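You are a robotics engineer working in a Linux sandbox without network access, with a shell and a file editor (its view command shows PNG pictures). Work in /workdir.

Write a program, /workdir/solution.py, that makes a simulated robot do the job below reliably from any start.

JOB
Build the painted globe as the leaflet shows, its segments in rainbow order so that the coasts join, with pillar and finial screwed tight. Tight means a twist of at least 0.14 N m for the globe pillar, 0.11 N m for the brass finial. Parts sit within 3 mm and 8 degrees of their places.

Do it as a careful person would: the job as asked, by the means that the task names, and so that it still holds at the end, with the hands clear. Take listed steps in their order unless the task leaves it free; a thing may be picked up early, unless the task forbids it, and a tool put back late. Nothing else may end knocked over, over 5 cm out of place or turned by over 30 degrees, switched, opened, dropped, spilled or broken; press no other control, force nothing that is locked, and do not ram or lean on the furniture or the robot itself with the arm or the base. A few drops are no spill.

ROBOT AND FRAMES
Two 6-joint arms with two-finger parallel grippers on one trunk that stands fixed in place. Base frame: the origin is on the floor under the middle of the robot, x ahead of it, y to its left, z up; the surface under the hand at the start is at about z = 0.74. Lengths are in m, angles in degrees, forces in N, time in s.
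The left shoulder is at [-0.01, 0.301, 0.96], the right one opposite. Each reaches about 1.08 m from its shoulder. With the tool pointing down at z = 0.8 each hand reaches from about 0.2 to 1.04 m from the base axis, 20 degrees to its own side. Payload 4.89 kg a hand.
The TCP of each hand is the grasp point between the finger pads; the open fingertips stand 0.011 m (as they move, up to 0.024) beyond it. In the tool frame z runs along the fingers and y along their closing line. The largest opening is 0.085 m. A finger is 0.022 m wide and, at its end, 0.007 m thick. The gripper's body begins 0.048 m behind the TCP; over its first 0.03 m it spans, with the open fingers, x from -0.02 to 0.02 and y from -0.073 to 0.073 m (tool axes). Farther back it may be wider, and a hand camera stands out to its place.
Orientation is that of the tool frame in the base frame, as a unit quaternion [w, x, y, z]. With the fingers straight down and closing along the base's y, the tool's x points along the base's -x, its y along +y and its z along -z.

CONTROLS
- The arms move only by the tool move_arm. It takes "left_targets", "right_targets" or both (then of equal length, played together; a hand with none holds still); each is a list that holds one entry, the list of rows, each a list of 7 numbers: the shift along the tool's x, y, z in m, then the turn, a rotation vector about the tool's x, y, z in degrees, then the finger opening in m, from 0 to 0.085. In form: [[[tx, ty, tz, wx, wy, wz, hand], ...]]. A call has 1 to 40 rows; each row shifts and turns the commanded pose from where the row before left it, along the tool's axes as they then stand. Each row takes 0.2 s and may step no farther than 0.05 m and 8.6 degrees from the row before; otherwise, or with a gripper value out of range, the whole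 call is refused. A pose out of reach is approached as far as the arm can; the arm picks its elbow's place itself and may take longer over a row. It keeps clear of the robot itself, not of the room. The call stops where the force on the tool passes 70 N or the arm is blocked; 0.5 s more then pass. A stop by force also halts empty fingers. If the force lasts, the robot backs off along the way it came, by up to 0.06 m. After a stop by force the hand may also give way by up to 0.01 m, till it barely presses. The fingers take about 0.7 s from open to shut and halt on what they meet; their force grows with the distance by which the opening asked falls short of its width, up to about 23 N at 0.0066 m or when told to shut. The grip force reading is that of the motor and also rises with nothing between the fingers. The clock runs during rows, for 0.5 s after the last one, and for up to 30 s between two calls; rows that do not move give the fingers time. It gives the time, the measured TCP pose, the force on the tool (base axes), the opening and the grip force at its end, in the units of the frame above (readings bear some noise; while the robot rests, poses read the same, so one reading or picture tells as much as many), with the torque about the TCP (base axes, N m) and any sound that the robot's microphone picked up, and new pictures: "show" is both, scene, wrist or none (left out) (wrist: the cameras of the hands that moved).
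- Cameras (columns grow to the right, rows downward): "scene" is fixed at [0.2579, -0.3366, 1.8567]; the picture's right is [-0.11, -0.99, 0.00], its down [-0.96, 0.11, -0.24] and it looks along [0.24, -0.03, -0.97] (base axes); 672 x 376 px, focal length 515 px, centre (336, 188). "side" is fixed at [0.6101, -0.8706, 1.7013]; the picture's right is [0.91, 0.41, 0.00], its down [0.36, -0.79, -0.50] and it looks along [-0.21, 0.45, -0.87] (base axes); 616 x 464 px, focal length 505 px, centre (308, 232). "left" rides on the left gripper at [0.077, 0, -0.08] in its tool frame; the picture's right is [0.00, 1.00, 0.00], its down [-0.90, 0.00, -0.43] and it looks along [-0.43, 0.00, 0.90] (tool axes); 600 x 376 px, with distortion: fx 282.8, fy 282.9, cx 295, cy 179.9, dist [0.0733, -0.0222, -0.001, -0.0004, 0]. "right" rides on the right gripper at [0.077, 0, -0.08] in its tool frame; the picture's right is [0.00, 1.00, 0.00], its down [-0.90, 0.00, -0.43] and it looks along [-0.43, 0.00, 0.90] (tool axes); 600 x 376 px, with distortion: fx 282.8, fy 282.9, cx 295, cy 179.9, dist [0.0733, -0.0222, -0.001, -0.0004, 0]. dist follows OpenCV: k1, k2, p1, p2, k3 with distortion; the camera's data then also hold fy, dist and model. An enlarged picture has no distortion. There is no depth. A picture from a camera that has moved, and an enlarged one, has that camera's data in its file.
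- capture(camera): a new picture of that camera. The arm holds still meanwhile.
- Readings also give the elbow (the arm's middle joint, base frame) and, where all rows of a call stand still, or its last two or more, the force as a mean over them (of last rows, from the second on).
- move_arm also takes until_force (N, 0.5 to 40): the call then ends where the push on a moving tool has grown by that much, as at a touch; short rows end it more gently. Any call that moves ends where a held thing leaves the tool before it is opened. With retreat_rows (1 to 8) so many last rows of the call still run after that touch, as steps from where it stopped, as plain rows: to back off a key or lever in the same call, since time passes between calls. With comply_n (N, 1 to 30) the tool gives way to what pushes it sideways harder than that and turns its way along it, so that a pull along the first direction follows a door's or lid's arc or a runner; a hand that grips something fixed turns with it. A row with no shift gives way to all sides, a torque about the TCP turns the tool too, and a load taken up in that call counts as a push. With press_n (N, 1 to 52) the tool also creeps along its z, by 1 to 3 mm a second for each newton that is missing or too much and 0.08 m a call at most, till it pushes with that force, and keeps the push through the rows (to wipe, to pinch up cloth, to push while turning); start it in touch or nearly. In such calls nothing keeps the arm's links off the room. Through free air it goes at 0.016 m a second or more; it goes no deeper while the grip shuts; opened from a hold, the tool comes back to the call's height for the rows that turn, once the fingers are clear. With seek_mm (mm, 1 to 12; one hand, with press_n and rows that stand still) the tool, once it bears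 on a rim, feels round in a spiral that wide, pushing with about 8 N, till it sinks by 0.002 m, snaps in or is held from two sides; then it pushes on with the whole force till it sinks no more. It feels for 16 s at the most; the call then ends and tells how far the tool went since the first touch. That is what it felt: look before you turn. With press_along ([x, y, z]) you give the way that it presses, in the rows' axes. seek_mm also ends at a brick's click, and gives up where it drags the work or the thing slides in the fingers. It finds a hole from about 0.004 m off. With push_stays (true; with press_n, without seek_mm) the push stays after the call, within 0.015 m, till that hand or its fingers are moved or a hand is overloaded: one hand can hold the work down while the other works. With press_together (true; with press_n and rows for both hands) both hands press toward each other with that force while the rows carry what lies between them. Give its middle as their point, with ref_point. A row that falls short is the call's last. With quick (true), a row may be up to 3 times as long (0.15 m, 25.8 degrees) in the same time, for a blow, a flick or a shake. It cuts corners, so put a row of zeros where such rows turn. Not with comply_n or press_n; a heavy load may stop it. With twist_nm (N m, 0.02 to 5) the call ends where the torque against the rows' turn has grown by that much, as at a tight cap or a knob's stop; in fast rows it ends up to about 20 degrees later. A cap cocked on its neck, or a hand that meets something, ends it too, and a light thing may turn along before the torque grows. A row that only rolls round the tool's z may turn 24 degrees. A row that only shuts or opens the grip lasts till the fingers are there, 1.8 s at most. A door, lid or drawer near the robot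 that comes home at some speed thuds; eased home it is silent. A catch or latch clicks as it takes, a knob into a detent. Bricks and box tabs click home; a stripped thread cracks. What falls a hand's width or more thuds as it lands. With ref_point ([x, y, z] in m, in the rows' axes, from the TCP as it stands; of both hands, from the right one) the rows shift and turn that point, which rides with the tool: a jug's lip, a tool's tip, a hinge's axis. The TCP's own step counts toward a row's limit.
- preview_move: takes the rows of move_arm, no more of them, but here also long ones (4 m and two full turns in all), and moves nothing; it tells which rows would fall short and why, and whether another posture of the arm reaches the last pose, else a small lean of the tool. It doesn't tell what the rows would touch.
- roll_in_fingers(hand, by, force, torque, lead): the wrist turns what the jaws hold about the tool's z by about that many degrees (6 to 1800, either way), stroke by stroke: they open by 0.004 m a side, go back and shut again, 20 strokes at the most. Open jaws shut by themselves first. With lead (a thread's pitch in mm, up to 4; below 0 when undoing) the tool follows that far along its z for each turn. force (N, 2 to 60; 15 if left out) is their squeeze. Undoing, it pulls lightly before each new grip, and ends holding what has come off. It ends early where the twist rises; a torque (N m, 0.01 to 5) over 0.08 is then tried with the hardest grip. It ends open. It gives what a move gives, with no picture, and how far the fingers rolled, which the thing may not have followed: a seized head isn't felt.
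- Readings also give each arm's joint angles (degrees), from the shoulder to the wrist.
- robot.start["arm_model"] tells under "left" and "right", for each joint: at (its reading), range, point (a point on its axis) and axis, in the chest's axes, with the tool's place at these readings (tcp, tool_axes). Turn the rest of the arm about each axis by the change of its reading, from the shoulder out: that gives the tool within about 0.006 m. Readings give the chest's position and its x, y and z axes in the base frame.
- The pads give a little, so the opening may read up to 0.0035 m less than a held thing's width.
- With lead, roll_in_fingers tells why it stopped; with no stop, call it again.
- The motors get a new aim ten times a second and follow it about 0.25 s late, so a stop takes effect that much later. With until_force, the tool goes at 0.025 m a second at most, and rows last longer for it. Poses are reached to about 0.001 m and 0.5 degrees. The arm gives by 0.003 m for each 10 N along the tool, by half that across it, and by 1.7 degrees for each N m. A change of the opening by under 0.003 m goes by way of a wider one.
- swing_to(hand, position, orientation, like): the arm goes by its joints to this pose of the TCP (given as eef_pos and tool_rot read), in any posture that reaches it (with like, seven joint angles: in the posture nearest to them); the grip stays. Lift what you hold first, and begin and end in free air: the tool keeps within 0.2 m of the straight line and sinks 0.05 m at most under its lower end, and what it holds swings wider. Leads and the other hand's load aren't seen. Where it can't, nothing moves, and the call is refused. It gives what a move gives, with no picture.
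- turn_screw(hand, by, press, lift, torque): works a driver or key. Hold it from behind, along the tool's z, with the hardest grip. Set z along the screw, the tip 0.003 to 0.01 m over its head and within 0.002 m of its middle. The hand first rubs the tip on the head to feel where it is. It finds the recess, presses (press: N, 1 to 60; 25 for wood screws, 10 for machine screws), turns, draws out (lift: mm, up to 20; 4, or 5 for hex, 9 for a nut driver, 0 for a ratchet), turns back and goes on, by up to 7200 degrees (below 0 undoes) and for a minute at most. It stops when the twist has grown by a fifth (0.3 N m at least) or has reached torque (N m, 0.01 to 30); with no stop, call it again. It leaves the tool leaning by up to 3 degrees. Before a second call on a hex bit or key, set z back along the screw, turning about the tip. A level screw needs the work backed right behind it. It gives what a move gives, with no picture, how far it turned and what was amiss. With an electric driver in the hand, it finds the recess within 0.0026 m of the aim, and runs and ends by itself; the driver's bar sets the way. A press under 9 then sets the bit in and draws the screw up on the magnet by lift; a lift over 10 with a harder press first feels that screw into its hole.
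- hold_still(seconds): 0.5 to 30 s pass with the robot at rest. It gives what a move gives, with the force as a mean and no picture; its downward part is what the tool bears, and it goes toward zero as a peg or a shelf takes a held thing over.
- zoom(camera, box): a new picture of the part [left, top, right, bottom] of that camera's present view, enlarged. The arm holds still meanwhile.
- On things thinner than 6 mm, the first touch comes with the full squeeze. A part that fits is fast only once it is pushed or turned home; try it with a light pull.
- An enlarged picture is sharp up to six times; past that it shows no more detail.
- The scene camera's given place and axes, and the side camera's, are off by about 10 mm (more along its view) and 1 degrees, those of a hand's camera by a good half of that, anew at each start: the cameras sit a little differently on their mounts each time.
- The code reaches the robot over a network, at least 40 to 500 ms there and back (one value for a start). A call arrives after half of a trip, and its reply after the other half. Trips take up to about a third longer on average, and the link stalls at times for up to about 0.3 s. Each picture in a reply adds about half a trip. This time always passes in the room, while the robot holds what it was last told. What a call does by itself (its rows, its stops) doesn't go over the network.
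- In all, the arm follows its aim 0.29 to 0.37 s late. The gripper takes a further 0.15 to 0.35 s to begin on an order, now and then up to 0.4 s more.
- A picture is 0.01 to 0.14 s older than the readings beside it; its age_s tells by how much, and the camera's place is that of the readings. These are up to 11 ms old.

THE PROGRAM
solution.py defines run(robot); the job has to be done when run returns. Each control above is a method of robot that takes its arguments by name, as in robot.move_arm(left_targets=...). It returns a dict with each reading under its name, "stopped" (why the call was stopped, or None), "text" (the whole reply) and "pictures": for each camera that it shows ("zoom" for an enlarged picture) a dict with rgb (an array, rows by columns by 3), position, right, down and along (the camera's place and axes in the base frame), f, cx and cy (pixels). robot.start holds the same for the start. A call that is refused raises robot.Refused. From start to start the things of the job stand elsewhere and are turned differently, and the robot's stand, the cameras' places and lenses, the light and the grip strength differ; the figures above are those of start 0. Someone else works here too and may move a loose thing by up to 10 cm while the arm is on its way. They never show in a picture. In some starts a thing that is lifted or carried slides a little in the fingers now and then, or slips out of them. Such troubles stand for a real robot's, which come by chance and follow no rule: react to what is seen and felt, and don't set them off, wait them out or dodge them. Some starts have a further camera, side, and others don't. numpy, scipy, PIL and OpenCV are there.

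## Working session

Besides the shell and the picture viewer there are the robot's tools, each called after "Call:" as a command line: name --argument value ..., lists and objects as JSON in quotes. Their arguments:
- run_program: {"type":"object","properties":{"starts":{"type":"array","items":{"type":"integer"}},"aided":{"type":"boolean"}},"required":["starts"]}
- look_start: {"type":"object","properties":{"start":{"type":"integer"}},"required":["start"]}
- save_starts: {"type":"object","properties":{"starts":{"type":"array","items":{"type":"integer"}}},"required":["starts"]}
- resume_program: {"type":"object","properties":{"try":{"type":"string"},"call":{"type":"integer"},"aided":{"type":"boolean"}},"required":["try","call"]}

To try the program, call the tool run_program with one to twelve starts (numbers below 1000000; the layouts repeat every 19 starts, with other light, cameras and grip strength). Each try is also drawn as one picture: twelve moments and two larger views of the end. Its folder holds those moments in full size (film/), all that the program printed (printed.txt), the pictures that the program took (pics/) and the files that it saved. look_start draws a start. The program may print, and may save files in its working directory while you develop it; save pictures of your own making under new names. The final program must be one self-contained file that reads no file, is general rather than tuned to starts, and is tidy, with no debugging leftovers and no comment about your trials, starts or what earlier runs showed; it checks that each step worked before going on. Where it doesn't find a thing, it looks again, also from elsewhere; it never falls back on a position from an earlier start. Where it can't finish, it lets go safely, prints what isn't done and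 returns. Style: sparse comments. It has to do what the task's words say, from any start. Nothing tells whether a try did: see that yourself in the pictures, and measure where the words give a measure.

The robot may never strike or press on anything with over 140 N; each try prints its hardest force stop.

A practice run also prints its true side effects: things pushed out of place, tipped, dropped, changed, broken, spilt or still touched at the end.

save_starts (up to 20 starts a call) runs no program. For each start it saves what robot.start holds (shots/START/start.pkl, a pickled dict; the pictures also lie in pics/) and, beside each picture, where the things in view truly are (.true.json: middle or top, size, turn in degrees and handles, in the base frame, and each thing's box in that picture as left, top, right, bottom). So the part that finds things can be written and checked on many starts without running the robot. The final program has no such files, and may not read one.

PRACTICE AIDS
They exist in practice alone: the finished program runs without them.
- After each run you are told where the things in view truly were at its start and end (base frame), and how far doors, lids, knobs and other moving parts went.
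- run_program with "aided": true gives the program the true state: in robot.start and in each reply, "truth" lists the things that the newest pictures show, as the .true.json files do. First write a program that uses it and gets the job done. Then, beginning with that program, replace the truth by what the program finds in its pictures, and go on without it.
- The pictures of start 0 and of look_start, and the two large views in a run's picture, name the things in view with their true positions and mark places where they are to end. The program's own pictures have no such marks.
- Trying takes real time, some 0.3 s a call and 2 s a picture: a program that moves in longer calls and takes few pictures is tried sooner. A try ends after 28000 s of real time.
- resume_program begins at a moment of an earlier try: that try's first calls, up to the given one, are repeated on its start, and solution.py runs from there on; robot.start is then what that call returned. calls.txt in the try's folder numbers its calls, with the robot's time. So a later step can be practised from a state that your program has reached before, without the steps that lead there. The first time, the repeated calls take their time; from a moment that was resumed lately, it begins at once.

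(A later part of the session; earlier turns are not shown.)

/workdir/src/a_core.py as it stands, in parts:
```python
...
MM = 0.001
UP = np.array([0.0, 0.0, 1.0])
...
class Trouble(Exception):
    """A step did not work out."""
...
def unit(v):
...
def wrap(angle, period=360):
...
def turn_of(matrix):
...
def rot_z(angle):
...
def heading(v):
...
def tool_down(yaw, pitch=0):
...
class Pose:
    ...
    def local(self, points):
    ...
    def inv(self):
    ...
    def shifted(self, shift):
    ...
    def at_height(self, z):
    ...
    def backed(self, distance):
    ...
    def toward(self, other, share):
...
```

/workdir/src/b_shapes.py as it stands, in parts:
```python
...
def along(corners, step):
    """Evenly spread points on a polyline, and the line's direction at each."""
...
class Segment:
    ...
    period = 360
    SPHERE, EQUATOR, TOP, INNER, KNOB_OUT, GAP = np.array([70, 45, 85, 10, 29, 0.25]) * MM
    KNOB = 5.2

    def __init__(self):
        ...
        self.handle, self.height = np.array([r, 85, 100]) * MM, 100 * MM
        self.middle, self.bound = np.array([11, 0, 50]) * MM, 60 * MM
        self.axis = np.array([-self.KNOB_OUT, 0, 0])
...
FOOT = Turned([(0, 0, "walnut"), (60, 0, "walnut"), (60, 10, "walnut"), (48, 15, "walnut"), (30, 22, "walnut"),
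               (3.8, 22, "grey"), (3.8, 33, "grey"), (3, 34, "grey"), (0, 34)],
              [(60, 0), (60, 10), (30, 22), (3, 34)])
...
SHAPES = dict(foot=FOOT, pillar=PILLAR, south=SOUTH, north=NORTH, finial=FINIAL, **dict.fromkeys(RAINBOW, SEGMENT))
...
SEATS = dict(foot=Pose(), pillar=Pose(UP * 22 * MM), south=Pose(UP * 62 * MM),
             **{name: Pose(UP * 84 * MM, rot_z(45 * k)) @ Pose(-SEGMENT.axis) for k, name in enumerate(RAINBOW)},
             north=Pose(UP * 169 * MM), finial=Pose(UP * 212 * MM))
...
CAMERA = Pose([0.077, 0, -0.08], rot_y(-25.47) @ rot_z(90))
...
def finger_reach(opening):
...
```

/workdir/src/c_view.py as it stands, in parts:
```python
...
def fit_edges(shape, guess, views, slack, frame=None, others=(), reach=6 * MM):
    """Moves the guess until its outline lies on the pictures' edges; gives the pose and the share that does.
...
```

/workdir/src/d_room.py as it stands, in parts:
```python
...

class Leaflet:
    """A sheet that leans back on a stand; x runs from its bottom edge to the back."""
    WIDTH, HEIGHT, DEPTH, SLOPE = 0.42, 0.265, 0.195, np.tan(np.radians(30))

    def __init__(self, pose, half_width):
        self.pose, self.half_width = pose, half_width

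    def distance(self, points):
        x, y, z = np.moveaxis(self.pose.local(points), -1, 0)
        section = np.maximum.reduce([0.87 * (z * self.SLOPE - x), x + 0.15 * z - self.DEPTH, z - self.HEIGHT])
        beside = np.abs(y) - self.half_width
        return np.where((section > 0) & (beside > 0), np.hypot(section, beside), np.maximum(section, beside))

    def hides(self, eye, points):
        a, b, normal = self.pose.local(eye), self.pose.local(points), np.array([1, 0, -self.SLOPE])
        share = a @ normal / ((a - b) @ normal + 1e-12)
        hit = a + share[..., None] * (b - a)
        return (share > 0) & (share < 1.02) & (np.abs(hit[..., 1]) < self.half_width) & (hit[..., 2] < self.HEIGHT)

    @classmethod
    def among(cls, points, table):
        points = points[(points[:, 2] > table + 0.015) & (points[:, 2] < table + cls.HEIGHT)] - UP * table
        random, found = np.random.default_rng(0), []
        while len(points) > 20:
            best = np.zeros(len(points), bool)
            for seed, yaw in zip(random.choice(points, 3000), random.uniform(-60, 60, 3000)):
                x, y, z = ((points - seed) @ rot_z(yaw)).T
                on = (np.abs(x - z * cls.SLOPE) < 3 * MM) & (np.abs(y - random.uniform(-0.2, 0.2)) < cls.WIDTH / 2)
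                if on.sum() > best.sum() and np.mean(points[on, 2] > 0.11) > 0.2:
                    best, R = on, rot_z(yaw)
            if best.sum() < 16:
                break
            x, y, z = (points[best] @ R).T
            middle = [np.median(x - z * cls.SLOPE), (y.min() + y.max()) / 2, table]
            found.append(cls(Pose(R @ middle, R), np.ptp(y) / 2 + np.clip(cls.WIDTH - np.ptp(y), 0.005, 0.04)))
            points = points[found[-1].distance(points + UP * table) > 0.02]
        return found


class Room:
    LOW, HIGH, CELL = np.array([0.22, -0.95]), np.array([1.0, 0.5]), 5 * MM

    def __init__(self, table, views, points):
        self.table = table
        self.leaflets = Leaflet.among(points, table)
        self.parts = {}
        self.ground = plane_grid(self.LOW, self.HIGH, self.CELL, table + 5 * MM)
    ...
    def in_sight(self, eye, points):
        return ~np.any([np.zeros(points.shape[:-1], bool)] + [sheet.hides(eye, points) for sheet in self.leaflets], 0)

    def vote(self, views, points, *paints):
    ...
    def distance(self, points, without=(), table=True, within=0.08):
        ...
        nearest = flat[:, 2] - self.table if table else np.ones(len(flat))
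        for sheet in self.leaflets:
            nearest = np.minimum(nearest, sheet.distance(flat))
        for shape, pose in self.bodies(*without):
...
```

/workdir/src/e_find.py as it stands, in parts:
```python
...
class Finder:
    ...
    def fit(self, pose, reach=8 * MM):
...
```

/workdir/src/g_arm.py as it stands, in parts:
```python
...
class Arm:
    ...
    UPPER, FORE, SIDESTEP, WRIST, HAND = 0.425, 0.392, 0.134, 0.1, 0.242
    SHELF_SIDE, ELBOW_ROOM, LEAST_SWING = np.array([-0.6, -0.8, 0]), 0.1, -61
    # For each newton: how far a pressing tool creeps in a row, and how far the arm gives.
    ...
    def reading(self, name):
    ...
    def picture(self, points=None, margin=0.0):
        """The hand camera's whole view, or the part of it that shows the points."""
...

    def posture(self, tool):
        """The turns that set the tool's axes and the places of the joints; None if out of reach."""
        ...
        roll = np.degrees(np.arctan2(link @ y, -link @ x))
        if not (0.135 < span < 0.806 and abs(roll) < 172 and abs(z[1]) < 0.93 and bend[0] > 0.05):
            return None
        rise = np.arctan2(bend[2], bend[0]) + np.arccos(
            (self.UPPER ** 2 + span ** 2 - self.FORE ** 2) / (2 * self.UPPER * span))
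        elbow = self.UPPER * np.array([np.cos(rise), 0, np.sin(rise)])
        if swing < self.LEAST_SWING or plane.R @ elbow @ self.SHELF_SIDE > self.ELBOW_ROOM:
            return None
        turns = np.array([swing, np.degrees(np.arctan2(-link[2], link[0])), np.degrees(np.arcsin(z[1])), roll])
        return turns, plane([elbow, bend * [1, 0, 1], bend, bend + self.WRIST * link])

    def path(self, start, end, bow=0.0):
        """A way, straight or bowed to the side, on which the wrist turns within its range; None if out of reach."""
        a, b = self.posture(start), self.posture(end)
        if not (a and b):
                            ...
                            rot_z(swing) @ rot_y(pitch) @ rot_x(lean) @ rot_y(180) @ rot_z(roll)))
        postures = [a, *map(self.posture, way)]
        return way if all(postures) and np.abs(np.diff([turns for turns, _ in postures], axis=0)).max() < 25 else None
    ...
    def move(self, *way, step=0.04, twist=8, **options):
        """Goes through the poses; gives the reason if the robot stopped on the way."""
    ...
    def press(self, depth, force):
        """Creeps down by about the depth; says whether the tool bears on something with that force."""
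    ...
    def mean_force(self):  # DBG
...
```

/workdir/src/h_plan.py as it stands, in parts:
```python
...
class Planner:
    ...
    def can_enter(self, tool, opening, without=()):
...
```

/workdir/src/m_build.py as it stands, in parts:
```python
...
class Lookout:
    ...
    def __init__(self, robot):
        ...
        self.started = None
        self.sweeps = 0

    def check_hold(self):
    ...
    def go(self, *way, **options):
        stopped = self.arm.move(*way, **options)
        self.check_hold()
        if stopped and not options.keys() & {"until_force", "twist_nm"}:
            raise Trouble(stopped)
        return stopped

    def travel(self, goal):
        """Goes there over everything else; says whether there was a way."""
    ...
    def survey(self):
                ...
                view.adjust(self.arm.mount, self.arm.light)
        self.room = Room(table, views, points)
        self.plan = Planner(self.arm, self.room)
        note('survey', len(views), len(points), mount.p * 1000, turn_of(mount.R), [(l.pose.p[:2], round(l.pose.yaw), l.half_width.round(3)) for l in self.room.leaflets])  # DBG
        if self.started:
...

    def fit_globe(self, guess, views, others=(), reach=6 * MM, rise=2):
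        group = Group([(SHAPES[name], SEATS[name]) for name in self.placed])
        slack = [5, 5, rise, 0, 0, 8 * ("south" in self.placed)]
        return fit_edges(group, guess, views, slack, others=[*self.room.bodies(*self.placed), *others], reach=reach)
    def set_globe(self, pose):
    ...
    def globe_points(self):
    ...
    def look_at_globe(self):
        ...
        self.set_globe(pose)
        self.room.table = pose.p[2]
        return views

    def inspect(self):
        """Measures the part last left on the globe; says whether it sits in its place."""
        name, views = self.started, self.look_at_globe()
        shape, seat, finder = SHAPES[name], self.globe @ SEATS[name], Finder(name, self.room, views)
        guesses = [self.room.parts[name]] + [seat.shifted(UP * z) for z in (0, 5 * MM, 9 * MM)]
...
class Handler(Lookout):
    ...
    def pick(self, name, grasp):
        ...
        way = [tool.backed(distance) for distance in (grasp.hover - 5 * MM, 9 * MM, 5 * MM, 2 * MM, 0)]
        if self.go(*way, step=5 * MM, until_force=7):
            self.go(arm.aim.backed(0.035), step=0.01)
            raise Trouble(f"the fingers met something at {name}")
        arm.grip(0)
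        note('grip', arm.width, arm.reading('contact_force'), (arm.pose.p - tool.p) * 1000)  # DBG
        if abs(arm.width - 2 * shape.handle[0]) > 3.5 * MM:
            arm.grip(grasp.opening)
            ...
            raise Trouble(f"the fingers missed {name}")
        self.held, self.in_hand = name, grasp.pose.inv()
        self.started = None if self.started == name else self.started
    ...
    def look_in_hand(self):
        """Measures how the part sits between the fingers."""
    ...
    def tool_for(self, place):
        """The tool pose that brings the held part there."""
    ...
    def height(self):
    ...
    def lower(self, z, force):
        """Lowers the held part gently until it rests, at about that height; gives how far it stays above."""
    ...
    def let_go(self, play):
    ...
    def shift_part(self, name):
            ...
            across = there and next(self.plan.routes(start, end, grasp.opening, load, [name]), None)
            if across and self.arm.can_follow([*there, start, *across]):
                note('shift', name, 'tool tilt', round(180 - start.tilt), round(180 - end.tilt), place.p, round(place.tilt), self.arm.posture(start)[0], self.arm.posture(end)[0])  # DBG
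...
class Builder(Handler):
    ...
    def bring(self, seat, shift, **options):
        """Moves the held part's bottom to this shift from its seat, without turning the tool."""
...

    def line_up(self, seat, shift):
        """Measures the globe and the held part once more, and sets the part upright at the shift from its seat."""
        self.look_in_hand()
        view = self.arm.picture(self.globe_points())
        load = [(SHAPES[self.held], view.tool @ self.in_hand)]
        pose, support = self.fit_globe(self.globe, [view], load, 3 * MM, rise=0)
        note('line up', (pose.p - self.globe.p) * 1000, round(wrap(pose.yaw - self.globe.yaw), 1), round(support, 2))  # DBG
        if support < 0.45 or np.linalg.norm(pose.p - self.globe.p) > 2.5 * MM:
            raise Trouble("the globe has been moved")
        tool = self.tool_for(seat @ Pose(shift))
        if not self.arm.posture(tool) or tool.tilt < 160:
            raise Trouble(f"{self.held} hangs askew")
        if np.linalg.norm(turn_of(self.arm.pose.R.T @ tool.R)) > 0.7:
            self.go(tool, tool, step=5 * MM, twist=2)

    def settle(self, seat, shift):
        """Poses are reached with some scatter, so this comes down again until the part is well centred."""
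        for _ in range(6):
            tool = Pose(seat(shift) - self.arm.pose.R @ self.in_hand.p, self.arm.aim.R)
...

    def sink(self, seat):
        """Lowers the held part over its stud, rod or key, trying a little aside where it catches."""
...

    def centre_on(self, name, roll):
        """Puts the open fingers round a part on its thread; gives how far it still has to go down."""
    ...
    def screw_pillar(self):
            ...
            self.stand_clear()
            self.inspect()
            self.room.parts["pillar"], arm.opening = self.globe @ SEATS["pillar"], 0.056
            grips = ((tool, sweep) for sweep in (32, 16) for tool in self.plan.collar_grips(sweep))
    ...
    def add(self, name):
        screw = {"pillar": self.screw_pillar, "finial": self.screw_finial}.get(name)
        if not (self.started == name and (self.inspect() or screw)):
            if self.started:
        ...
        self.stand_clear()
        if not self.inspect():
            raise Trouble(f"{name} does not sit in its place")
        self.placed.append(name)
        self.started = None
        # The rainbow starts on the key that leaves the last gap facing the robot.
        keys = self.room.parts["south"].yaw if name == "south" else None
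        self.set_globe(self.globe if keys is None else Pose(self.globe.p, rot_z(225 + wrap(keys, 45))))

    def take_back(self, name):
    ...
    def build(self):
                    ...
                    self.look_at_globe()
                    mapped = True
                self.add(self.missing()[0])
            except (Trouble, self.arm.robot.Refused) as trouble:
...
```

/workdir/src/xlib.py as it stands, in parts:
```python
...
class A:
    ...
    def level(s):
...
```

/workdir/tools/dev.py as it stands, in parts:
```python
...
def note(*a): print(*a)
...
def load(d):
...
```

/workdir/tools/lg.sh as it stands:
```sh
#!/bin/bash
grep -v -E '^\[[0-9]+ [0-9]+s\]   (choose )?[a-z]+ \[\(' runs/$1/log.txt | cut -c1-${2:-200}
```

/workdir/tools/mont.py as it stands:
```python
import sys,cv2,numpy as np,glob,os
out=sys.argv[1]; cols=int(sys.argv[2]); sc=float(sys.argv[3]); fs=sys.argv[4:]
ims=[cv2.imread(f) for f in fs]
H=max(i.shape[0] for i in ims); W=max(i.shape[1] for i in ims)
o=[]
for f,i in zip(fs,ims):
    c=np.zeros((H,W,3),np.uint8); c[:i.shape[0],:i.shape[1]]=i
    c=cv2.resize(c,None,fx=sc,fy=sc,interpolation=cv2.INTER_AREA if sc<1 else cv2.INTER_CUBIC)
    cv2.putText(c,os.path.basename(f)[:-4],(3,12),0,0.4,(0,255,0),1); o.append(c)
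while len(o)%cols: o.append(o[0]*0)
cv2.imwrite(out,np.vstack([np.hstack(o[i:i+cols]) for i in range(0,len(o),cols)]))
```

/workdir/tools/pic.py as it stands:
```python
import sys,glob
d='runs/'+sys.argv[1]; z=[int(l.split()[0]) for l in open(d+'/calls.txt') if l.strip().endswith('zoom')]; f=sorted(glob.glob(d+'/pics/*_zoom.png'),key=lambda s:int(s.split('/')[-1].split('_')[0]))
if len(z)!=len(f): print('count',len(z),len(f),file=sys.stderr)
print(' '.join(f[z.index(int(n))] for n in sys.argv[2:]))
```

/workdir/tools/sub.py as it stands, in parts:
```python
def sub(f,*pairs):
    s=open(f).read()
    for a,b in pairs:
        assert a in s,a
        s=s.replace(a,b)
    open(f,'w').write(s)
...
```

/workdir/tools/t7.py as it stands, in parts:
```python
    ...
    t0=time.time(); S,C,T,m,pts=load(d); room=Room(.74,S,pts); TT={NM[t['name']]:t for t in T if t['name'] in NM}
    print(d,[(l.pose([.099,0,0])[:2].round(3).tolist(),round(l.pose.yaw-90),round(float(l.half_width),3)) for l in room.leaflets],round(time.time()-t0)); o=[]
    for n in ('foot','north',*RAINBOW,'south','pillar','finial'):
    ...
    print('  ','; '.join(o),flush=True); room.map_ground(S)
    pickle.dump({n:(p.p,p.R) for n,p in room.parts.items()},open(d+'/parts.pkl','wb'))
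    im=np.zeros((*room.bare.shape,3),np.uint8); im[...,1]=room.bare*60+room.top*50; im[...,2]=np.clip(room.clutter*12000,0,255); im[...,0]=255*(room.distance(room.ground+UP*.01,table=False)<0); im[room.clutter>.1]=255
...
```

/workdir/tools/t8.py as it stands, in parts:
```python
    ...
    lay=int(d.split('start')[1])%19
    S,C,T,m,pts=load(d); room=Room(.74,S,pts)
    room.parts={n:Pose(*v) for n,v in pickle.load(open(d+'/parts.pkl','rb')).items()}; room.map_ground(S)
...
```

```bash
cd /workdir; tools/lg.sh 019_start11 190 | sed -n '/teal does not go/,/fell short/p' | grep -v -E 'vs truth|hover|grip'; grep -h survey runs/019_*/log.txt | sed 's/.*\[(array/(/; s/np.float64//g; s/array//g; s/[()]//g'; python - <<'E'
import json,glob
for s in (2,11,13,4):
    t=json.load(open(f'/workdir/shots/{s}/pics/000_scene.true.json'))
    t=t if isinstance(t,list) else t.get('things',t)
    print(s,[(a['centre'],a['yaw'],a.get('size')) for a in t if a['name']=='leaflet'])
E
python tools/mont.py v/a.png 3 0.6 $(python tools/pic.py 019_start2 8 10 12 14 16 18 20 22 24)
```

```text
Looking again: teal does not go into its place
[489 988s] survey 18 1676 [-2.28  5.52  1.63] [-0.07 -0.1  -0.6 ] [(array([ 0.66, -0.25]), -6, np.float64(0.22)), (array([0.64, 0.3 ]), 0, np.float64(0.213))]
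[507 1025s] globe [ 0.16 -0.55 -0.03] -12.7 0.57 [ 436.31 -269.69  738.1 ] -139.1
[516 1043s] locate teal 3 0.6 [ 596.96 -108.56  771.71] 81.1
[517 1043s] shift teal tool tilt 30 30 [ 0.64 -0.09  0.77] 81 [  22.34  -26.3   -16.   -170.62] [ 15.48  30.42   2.1  -16.2 ]
[528 1075s] in hand teal [-3.85 -0.1  -0.93] [-0.05  0.11  1.74] 0.98 (0, 0)
[531 1082s] put down [ 0.3 -0.3 -0.4] -1.1345739642013575
[542 1102s] locate teal 3 0.67 [640.6  -82.22 774.39] 83.9
[543 1102s] shift teal tool tilt 4 4 [ 0.65 -0.09  0.77] 84 [ 16.12  -3.79   1.   -14.72] [ 15.64  -3.81   0.93 -13.76]
[552 1124s] in hand teal [-2.66  0.07  2.13] [ 0.43  0.27 -0.18] 0.88 (0, 0)
[556 1133s] put down [-0.3  0.   0.1] -3.300710346109459
[567 1152s] locate teal 3 0.65 [653.54 -85.43 773.61] 83.5
[568 1152s] shift teal tool tilt 17 70 [0.43 0.1  0.74] 0 [  9.89  -9.87  13.48 163.76] [ 46.47 -69.66 -10.32   3.8 ]
[578 1180s] in hand teal [ 0.33 -0.08 -0.55] [-0.75 -0.22 -0.48] 0.97 (0, 0)
[583 1188s] put down [0.6 1.4 0.1] 6.730442268601311
Looking again: the arm fell short
[ 0.66, -0.25], -6, 0.221, [0.64, 0.32], 0, 0.221]
[ 0.66, -0.25], -6, 0.22, [0.64, 0.3 ], 0, 0.213]
[ 0.66, -0.24], -6, 0.228, [0.64, 0.28], 0, 0.202]
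[ 0.77, -0.34], 9, 0.226, [0.74, 0.21], 0, 0.173]
[ 0.77, -0.35], 10, 0.215, [0.74, 0.24], 0, 0.219]
[ 0.67, -0.28], 1, 0.223, [0.69, 0.26], 0, 0.173]
[ 0.67, -0.28], 1, 0.23, [0.69, 0.31], 0, 0.22]
[ 0.67, -0.3 ], 1, 0.229, [0.68, 0.3 ], 0, 0.206, [ 0.4 , -0.27], -10, 0.147]
[ 0.72, -0.27], 15, 0.224, [0.69, 0.31], 0, 0.225]
[ 0.72, -0.27], 15, 0.221, [0.69, 0.31], 0, 0.213]
2 []
11 [([0.757, -0.27, 0.873], -96.0, [0.42, 0.193, 0.265])]
13 []
4 []
```

View /workdir/v/a.png

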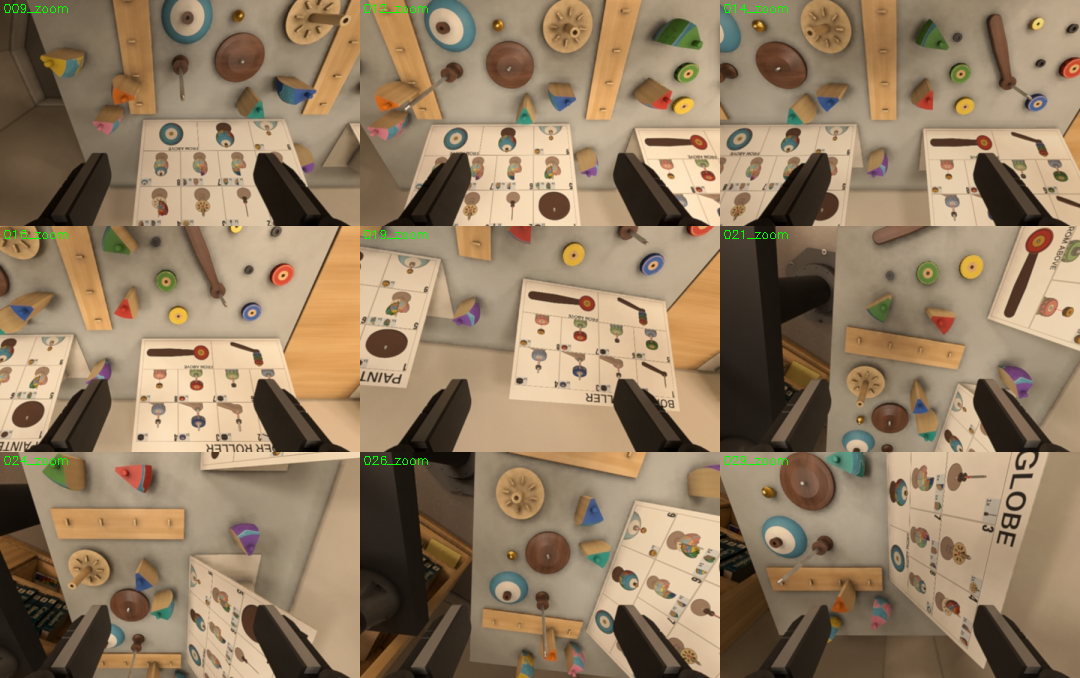

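```bash
cd /workdir; export OMP_NUM_THREADS=1 OPENBLAS_NUM_THREADS=1; python - <<'E'
exec(open('tools/sub.py').read())
sub('src/b_shapes.py',("np.array([70, 45, 85, 10, 29, 0.25]) * MM\n    KNOB = 5.2","np.array([69.35, 45.1, 85, 9.1, 29.2, 0.13]) * MM\n    KNOB = 5.4"),("np.array([11, 0, 50])","np.array([10.4, 0, 50])"))
sub('src/g_arm.py',("def posture(self, tool):","def posture(self, tool, margin=1.0):"),
("        if not (0.135 < span < 0.806 and abs(roll) < 172 and abs(z[1]) < 0.93 and bend[0] > 0.05):\n            return None\n",
"        if min(span - 0.128, 0.812 - span, bend[0] - 0.043) < 7 * MM * margin:\n            return None\n"),
("        if swing < self.LEAST_SWING or plane.R @ elbow @ self.SHELF_SIDE > self.ELBOW_ROOM:\n            return None\n",""),
("roll])\n        return turns","""roll])
        if (min(swing - self.LEAST_SWING, 70 - abs(turns[2]), 175 - abs(roll)) < 1.5 * margin
                or self.ELBOW_ROOM - plane.R @ elbow @ self.SHELF_SIDE < 7 * MM * margin):
            return None
        return turns"""),
("0.1, -61","0.107, -62"),("< 0.22:","< 0.213 + 7 * MM * margin:"),
("self.posture(start), self.posture(end)","self.posture(start, 0), self.posture(end, 0)"),
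("[a, *map(self.posture, way)]","[a] + [self.posture(tool, 0) for tool in way]"))
between('src/d_room.py','class Leaflet','class Room','''class Leaflet:
    """A sheet that leans back on a stand; x runs from the middle of its bottom edge to the back."""
    WIDTH, HEIGHT, DEPTH, SLOPE = 0.42, 0.265, 0.195, np.tan(np.radians(30))

    def __init__(self):
        top, side = np.array([self.SLOPE, 0, 1]) * self.HEIGHT, np.array([0, self.WIDTH / 2, 0])
        self.creases = along([top - side, -side, side, top + side], 8 * MM)
        self.middle, self.bound = top / 2, 0.0

    def outline(self, eye):
        points, tangents = self.creases
        return points, unit(np.cross(tangents, points - eye))

    def distance(self, points):
        x, y, z = np.moveaxis(points, -1, 0)
        section = np.maximum.reduce([0.87 * (z * self.SLOPE - x), x + 0.15 * z - self.DEPTH, z - self.HEIGHT])
        beside = np.abs(y) - self.WIDTH / 2
        return np.where((section > 0) & (beside > 0), np.hypot(section, beside), np.maximum(section, beside))

    def hides(self, eye, points):
        normal = np.array([1, 0, -self.SLOPE])
        share = eye @ normal / ((eye - points) @ normal + 1e-12)
        hit = eye + share[..., None] * (points - eye)
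        return (share > 0) & (share < 1.02) & (np.abs(hit[..., 1]) < self.WIDTH / 2) & (hit[..., 2] < self.HEIGHT)

    def find(self, views, points, table):
        """Leaflets show as sloping planes among the points, and are then placed by their edges."""
        points = points[(points[:, 2] > table + 0.015) & (points[:, 2] < table + self.HEIGHT)] - UP * table
        random, found = np.random.default_rng(0), []
        while len(points) > 10:
            best = np.zeros(len(points), bool)
            for seed, yaw in zip(random.choice(points, 3000), random.uniform(-60, 60, 3000)):
                x, y, z = ((points - seed) @ rot_z(yaw)).T
                on = (np.abs(x - z * self.SLOPE) < 3 * MM) & (np.abs(y - random.uniform(-0.2, 0.2)) < self.WIDTH / 2)
                if on.sum() > best.sum() and np.mean(points[on, 2] > 0.11) > 0.2:
                    best, R = on, rot_z(yaw)
            if best.sum() < 10:
                break
            x, y, z = (points[best] @ R).T
            low, high = np.percentile(y, [5, 95])
            guesses = [Pose(R @ [np.median(x - z * self.SLOPE), middle, table], R)
                       for middle in np.arange(high - self.WIDTH / 2, low + self.WIDTH / 2 + 0.02, 0.02)]
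            pose, support = max((fit_edges(self, guess, views, [4, 20, 0, 0, 1, 2], reach=0.014) for guess in guesses),
                                key=lambda fit: fit[1])
            note('leaflet', best.sum(), len(guesses), round(support, 2), pose([.099, 0, 0])[:2] * 1000, round(pose.yaw, 1))  # DBG
            sure = [pose] if support > 0.5 else [guesses[0], guesses[-1]] if best.sum() > 40 else []
            points = points[~best & (self.distance(pose.local(points + UP * table)) > (0.02 if sure else -1))]
            found += sure
        return found


LEAFLET = Leaflet()


''')
sub('src/d_room.py',("def __init__(self, table, views, points):\n        self.table = table\n        self.leaflets = Leaflet.among(points, table)\n","def __init__(self, table, views, leaflets):\n        self.table, self.leaflets = table, leaflets\n"),
("        return ~np.any([np.zeros(points.shape[:-1], bool)] + [sheet.hides(eye, points) for sheet in self.leaflets], 0)\n",
"        hidden = [LEAFLET.hides(pose.local(eye), pose.local(points)) for pose in self.leaflets]\n        return ~np.any([np.zeros(points.shape[:-1], bool), *hidden], axis=0)\n"),
("        for sheet in self.leaflets:\n            nearest = np.minimum(nearest, sheet.distance(flat))","        for pose in self.leaflets:\n            nearest = np.minimum(nearest, LEAFLET.distance(pose.local(flat)) - 4 * MM)"))
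f='src/m_build.py'
sub(f,('''        self.room = Room(table, views, points)
''','''        if self.globe:
            points = points[np.linalg.norm((points - self.globe.p)[:, :2], axis=1) > 0.09]
        leaflets = LEAFLET.find(views, points, table)
        leaflets += [old for old in ([] if first else self.room.leaflets)
                     if all(np.linalg.norm(old.p - new.p) > 0.2 for new in leaflets)]
        self.room = Room(table, views, leaflets)
'''),(", [(l.pose.p[:2], round(l.pose.yaw), l.half_width.round(3)) for l in self.room.leaflets])",")"),
('''        self.check_hold()
        if stopped and not''','''        self.check_hold()
        if stopped and "left the tool" in stopped:
            stopped = self.arm.move(*way, **options)
        if stopped and not'''),
('''        if self.go(*way, step=5 * MM, until_force=7):
            self.go(arm.aim.backed(0.035), step=0.01)
            raise Trouble(f"the fingers met something at {name}")
''','''        if self.go(*way, step=5 * MM, until_force=7):
            if np.linalg.norm(arm.pose.p - tool.p) > 3 * MM:
                self.go(tool.backed(grasp.hover), step=0.01)
                raise Trouble(f"the fingers met something at {name}")
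            self.go(arm.aim.backed(MM))
'''),
("self.held, self.in_hand = name, grasp.pose.inv()","self.held, self.in_hand = name, grasp.pose.inv().shifted(-tool.local(arm.pose.p) * [1, 0, 1])"),
("[*there, start, *across]","[*there, start, *across, end.backed(0.045)]"),
('''    def inspect(self):
''','''    def inspect(self, views):
'''),("        name, views = self.started, self.look_at_globe()\n","        name = self.started\n"),
("            self.inspect()\n","            self.look_at_globe()\n"),("(self.inspect() or screw)","(self.inspect(self.look_at_globe()) or screw)"),
("        if not self.inspect():\n","        views = self.look_at_globe()\n        if not self.inspect(views):\n"),
('''        # The rainbow starts on the key that leaves the last gap facing the robot.
        keys = self.room.parts["south"].yaw if name == "south" else None
        self.set_globe(self.globe if keys is None else Pose(self.globe.p, rot_z(225 + wrap(keys, 45))))
''','''        if name == "south":
            # The rainbow starts on the key that leaves the last gap facing the robot.
            self.globe = Pose(self.globe.p, rot_z(225 + wrap(self.room.parts[name].yaw, 45)))
        self.set_globe(self.fit_globe(self.globe, views, reach=3 * MM)[0])
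'''),
('''        self.room.table = pose.p[2]
''',''),
("def fit_globe(self, guess, views, others=(), reach=6 * MM, rise=2):","def fit_globe(self, guess, views, others=(), reach=6 * MM):"),
("[5, 5, rise, 0,","[5, 5, 0 if self.levelled else 2, 0,"),(", rise=0)",")"),
("        self.sweeps = 0\n","        self.sweeps, self.levelled = 0, False\n"),
('''    def inspect(self''','''    def level(self):
        """Touches the foot's stud, to make the heights that the camera sees agree with those of the fingers."""
        arm, stud = self.arm, self.globe(UP * (FOOT.height + finger_reach(0)))
        arm.opening = 0.0
        facing = heading(-arm.aim.R[:, 0])
        tools = (Pose(stud + UP * 8 * MM, tool_down(facing + yaw)) for yaw in range(0, 360, 30))
        if not (any(self.plan.can_enter(tool, 0.0) and self.travel(tool) for tool in tools) and arm.press(0.016, 3)):
            raise Trouble("the foot's stud is not where it was seen")
        error = UP * (arm.pose.p[2] - stud[2])
        note('level', error[2] * 1000, (self.globe.p + error) * 1000, arm.reading('contact_force'))  # DBG
        self.go(arm.aim.shifted(UP * 0.1))
        if abs(error[2]) > 6 * MM:
            raise Trouble("the fingers missed the foot's stud")
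        arm.mount = CAMERA.inv() @ Pose(-error) @ CAMERA @ arm.mount
        self.room.parts = {name: pose.shifted(error) for name, pose in self.room.parts.items()}
        self.set_globe(self.globe.shifted(error))
        self.room.table, self.levelled = self.globe.p[2], True

    def inspect(self'''),
('''                    mapped = True
''','''                    if not self.levelled:
                        self.level()
                    mapped = True
'''))
between(f,'    def line_up','    def settle','''    def line_up(self, seat, shift):
        """Measures the globe and the held part once more, and sets the part upright at the shift from its seat."""
        self.look_in_hand()
        view = self.arm.picture(self.globe_points())
        pose, support = self.fit_globe(self.globe, [view], [(SHAPES[self.held], view.tool @ self.in_hand)], 3 * MM)
        note('line up', (pose.p - self.globe.p) * 1000, round(wrap(pose.yaw - self.globe.yaw), 1), round(support, 2))  # DBG
        moved = np.linalg.norm((pose @ seat).p - (self.globe @ seat).p)
        if support < 0.45 or moved > 5 * MM:
            raise Trouble("the globe has been moved")
        self.set_globe(self.globe.toward(pose, 0.5 if moved < 1.2 * MM else 1))
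        tool = self.tool_for(self.globe @ seat @ Pose(shift))
        if tool.tilt < 168 or not self.arm.posture(tool, 0):
            raise Trouble(f"{self.held} hangs askew")
        if np.linalg.norm(turn_of(self.arm.pose.R.T @ tool.R)) > 0.7:
            self.go(tool, tool, step=5 * MM, twist=2)
        return self.globe @ seat

''')
between(f,'    def sink','    def centre_on','''    def sink(self, seat, nudge):
        """Lowers the held part over its stud, rod or key; says whether it went in."""
        entry, thread = self.ENTRY[self.held]
        self.settle(seat, nudge + UP * (entry + 3 * MM))
        f = self.arm.mean_force() @ seat.R  # DBG
        if entry > 0.03 and not self.arm.press(0.019, 4):
            self.go(self.arm.aim.shifted(UP * (seat.p[2] + 6 * MM - self.height())), step=4 * MM, until_force=9)
        left = self.lower(seat.p[2] + thread, 4)
        note('sink', round((left + thread) * 1000, 1), f, self.arm.mean_force() @ seat.R, seat.local((self.arm.pose @ self.in_hand).p)[:2] * 1000)  # DBG
        return left < 2 * MM

    def insert(self, seat_in_globe, near):
        """Goes in from the shift near, and again a little aside where the part catches."""
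        gate = np.array([near[0] / 6, 0, self.ENTRY[self.held][0] + 4 * MM])
        for nudge in self.NUDGES:
            seat = self.line_up(seat_in_globe, near)
            if not self.bring(seat, gate, step=5 * MM, until_force=5) and self.sink(seat, nudge + [gate[0] / 16, 0, 0]):
                self.started = self.held
                return
            self.go(self.arm.aim.shifted(UP * max(seat(gate)[2] - self.height(), 0)), step=5 * MM)
            self.bring(seat, near, step=5 * MM)
        raise Trouble(f"{self.held} does not go into its place")

    def set_segment(self, name):
        seat = self.globe @ SEATS[name]
        lift = self.room.table + Planner.CARRY - seat.p[2]
        near = [0.03, 0, lift]
        if self.travel(self.tool_for(seat @ Pose([0.1, 0, lift]))):
            self.go(self.tool_for(seat @ Pose(near)), step=0.015)
        elif not self.travel(self.tool_for(seat @ Pose(near))):
            raise Trouble("there is no way to the globe")
        self.insert(SEATS[name], near)
        self.let_go(4.5 * MM)
        self.go(self.arm.aim.shifted(UP * 0.02), step=5 * MM)
        self.go(self.arm.aim.shifted(UP * 0.06), step=0.02)

    def set_on_axis(self, name):
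        arm, near = self.arm, UP * (self.ENTRY[name][0] + 0.018)
        part = arm.aim @ self.in_hand
        seat = Pose(self.globe(SEATS[name].p), rot_z(part.yaw + arm.roll - np.clip(arm.roll, -90, 90)))
        aside = (part.p - seat.p) * [1, 1, 0]
        if name != "pillar" and np.linalg.norm(aside) > 0.22:
            self.travel(self.tool_for(seat.shifted(0.16 * unit(aside)).at_height(self.room.table + Planner.CARRY)))
        if not self.travel(self.tool_for(seat.shifted(near))):
            raise Trouble("there is no way to the globe")
        self.insert(self.globe.inv() @ seat, near)
        self.let_go(12 * MM)

''')
sub('tools/t7.py',("Room(.74,S,pts)","Room(.74,S,LEAFLET.find(S,pts,.74))"),("[(l.pose([.099,0,0])[:2].round(3).tolist(),round(l.pose.yaw-90),round(float(l.half_width),3)) for l in room.leaflets]","[(t['centre'],t['yaw']) for t in T if t['name']=='leaflet']"),
("    pickle.dump(","    pickle.dump([(p.p,p.R) for p in room.leaflets],open(d+'/leaf.pkl','wb')); pickle.dump("))
sub('tools/t8.py',("Room(.74,S,pts)","Room(.74,S,[Pose(*v) for v in pickle.load(open(d+'/leaf.pkl','rb'))])"))
E
(timeout 560 python tools/t7.py runs/013_start{39,41,42,43,45,46} > /tmp/a.txt 2>&1 &
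timeout 560 python tools/t7.py runs/013_start{47,48,50,54,55,57} > /tmp/b.txt 2>&1; wait); cat /tmp/a.txt /tmp/b.txt | sed -E 's/[a-z]+ 0\.[6-9][0-9]\/0\.[0-9]+( t[0-9]+)? [0-9]+s(; )?//g'
```

```text
leaflet 527 8 0.97 [ 829.62 -232.9 ] 7.3
runs/013_start39 [([0.827, -0.234, 0.873], -83.0)] 1
   purp 0.57/0.00 t91 1s; fini 0.49/0.38 2s
leaflet 307 9 0.87 [ 882.98 -265.53] 1.4
leaflet 77 15 0.9 [843.9  286.31] 0.7
runs/013_start41 [([0.878, -0.265, 0.873], -89.0)] 2
   fini 0.44/0.39 2s
leaflet 412 8 0.89 [ 825.85 -263.34] 15.0
leaflet 12 15 0.47 [795.72 299.97] -4.1
runs/013_start42 [([0.824, -0.263, 0.873], -75.0)] 2
   
leaflet 459 10 0.93 [ 816.22 -241.95] 8.0
leaflet 131 10 0.93 [788.87 229.61] -0.3
runs/013_start43 [([0.786, 0.23, 0.873], -90.0), ([0.814, -0.243, 0.873], -82.0)] 2
   fini 0.31/0.00 BAD e681 t72/0 [ 0.29 -0.84  0.76] 0s
leaflet 565 6 0.87 [ 806.47 -142.59] -4.8
leaflet 13 18 0.94 [786.19 330.11] 0.2
runs/013_start45 [([0.806, -0.143, 0.873], -95.0)] 2
   
leaflet 537 6 0.82 [ 816.66 -359.73] -2.1
leaflet 117 10 0.9 [786.46 230.62] 0.0
runs/013_start46 [([0.786, 0.23, 0.873], -90.0), ([0.811, -0.36, 0.873], -91.0)] 1
   fini 0.31/0.29 BAD e666 t0/0 [ 0.33 -0.85  0.75] 1s
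leaflet 419 7 0.9 [ 819.09 -306.38] -2.4
leaflet 24 15 0.95 [789.16 330.76] -0.1
runs/013_start47 [([0.816, -0.307, 0.873], -92.0)] 2
   red 0.15/0.15 t80 BAD e19 t80/90 [0.58 0.05 0.75] 1s; purp 0.49/0.25 t80 2s; fini 0.53/0.51 BAD e4 t44/0 [ 0.5  -0.11  0.74] 1s
leaflet 413 9 0.94 [ 798.27 -270.39] 0.2
leaflet 45 14 0.96 [788.36 330.38] -0.1
runs/013_start48 [([0.796, -0.271, 0.873], -90.0)] 2
   blue 0.23/0.18 t84 BAD e9 t84/92 [0.35 0.1  0.76] 1s; purp 0.19/0.00 t98 BAD e56 t98/90 [ 0.6  -0.    0.78] 1s; fini 0.43/0.33 1s
leaflet 477 7 0.88 [ 884.99 -316.4 ] 7.9
leaflet 157 10 0.92 [836.48 229.97] -0.0
runs/013_start50 [([0.882, -0.316, 0.873], -82.0), ([0.836, 0.23, 0.873], -90.0)] 2
   gree 0.59/0.21 t90 2s; fini 0.39/0.31 1s
leaflet 432 8 0.92 [ 877.47 -227.54] 8.6
leaflet 62 14 0.92 [837.96 278.85] -0.0
runs/013_start54 [([0.874, -0.227, 0.873], -81.0)] 2
   fini 0.51/0.45 1s
leaflet 599 5 0.93 [ 775.41 -412.04] 0.7
leaflet 299 10 0.89 [788.28 179.08] 0.2
runs/013_start55 [([0.773, -0.411, 0.873], -89.0), ([0.786, 0.18, 0.873], -90.0)] 1
   fini 0.48/0.35 1s
leaflet 326 7 0.87 [ 812.94 -303.25] 10.9
leaflet 57 13 0.89 [791.88 287.55] 0.7
runs/013_start57 [([0.808, -0.304, 0.873], -78.0), ([0.786, 0.28, 0.873], -90.0)] 2
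   red 0.16/0.15 t125 BAD e587 t125/92 [0.49 0.53 0.8 ] 1s; fini 0.59/0.43 2s
```

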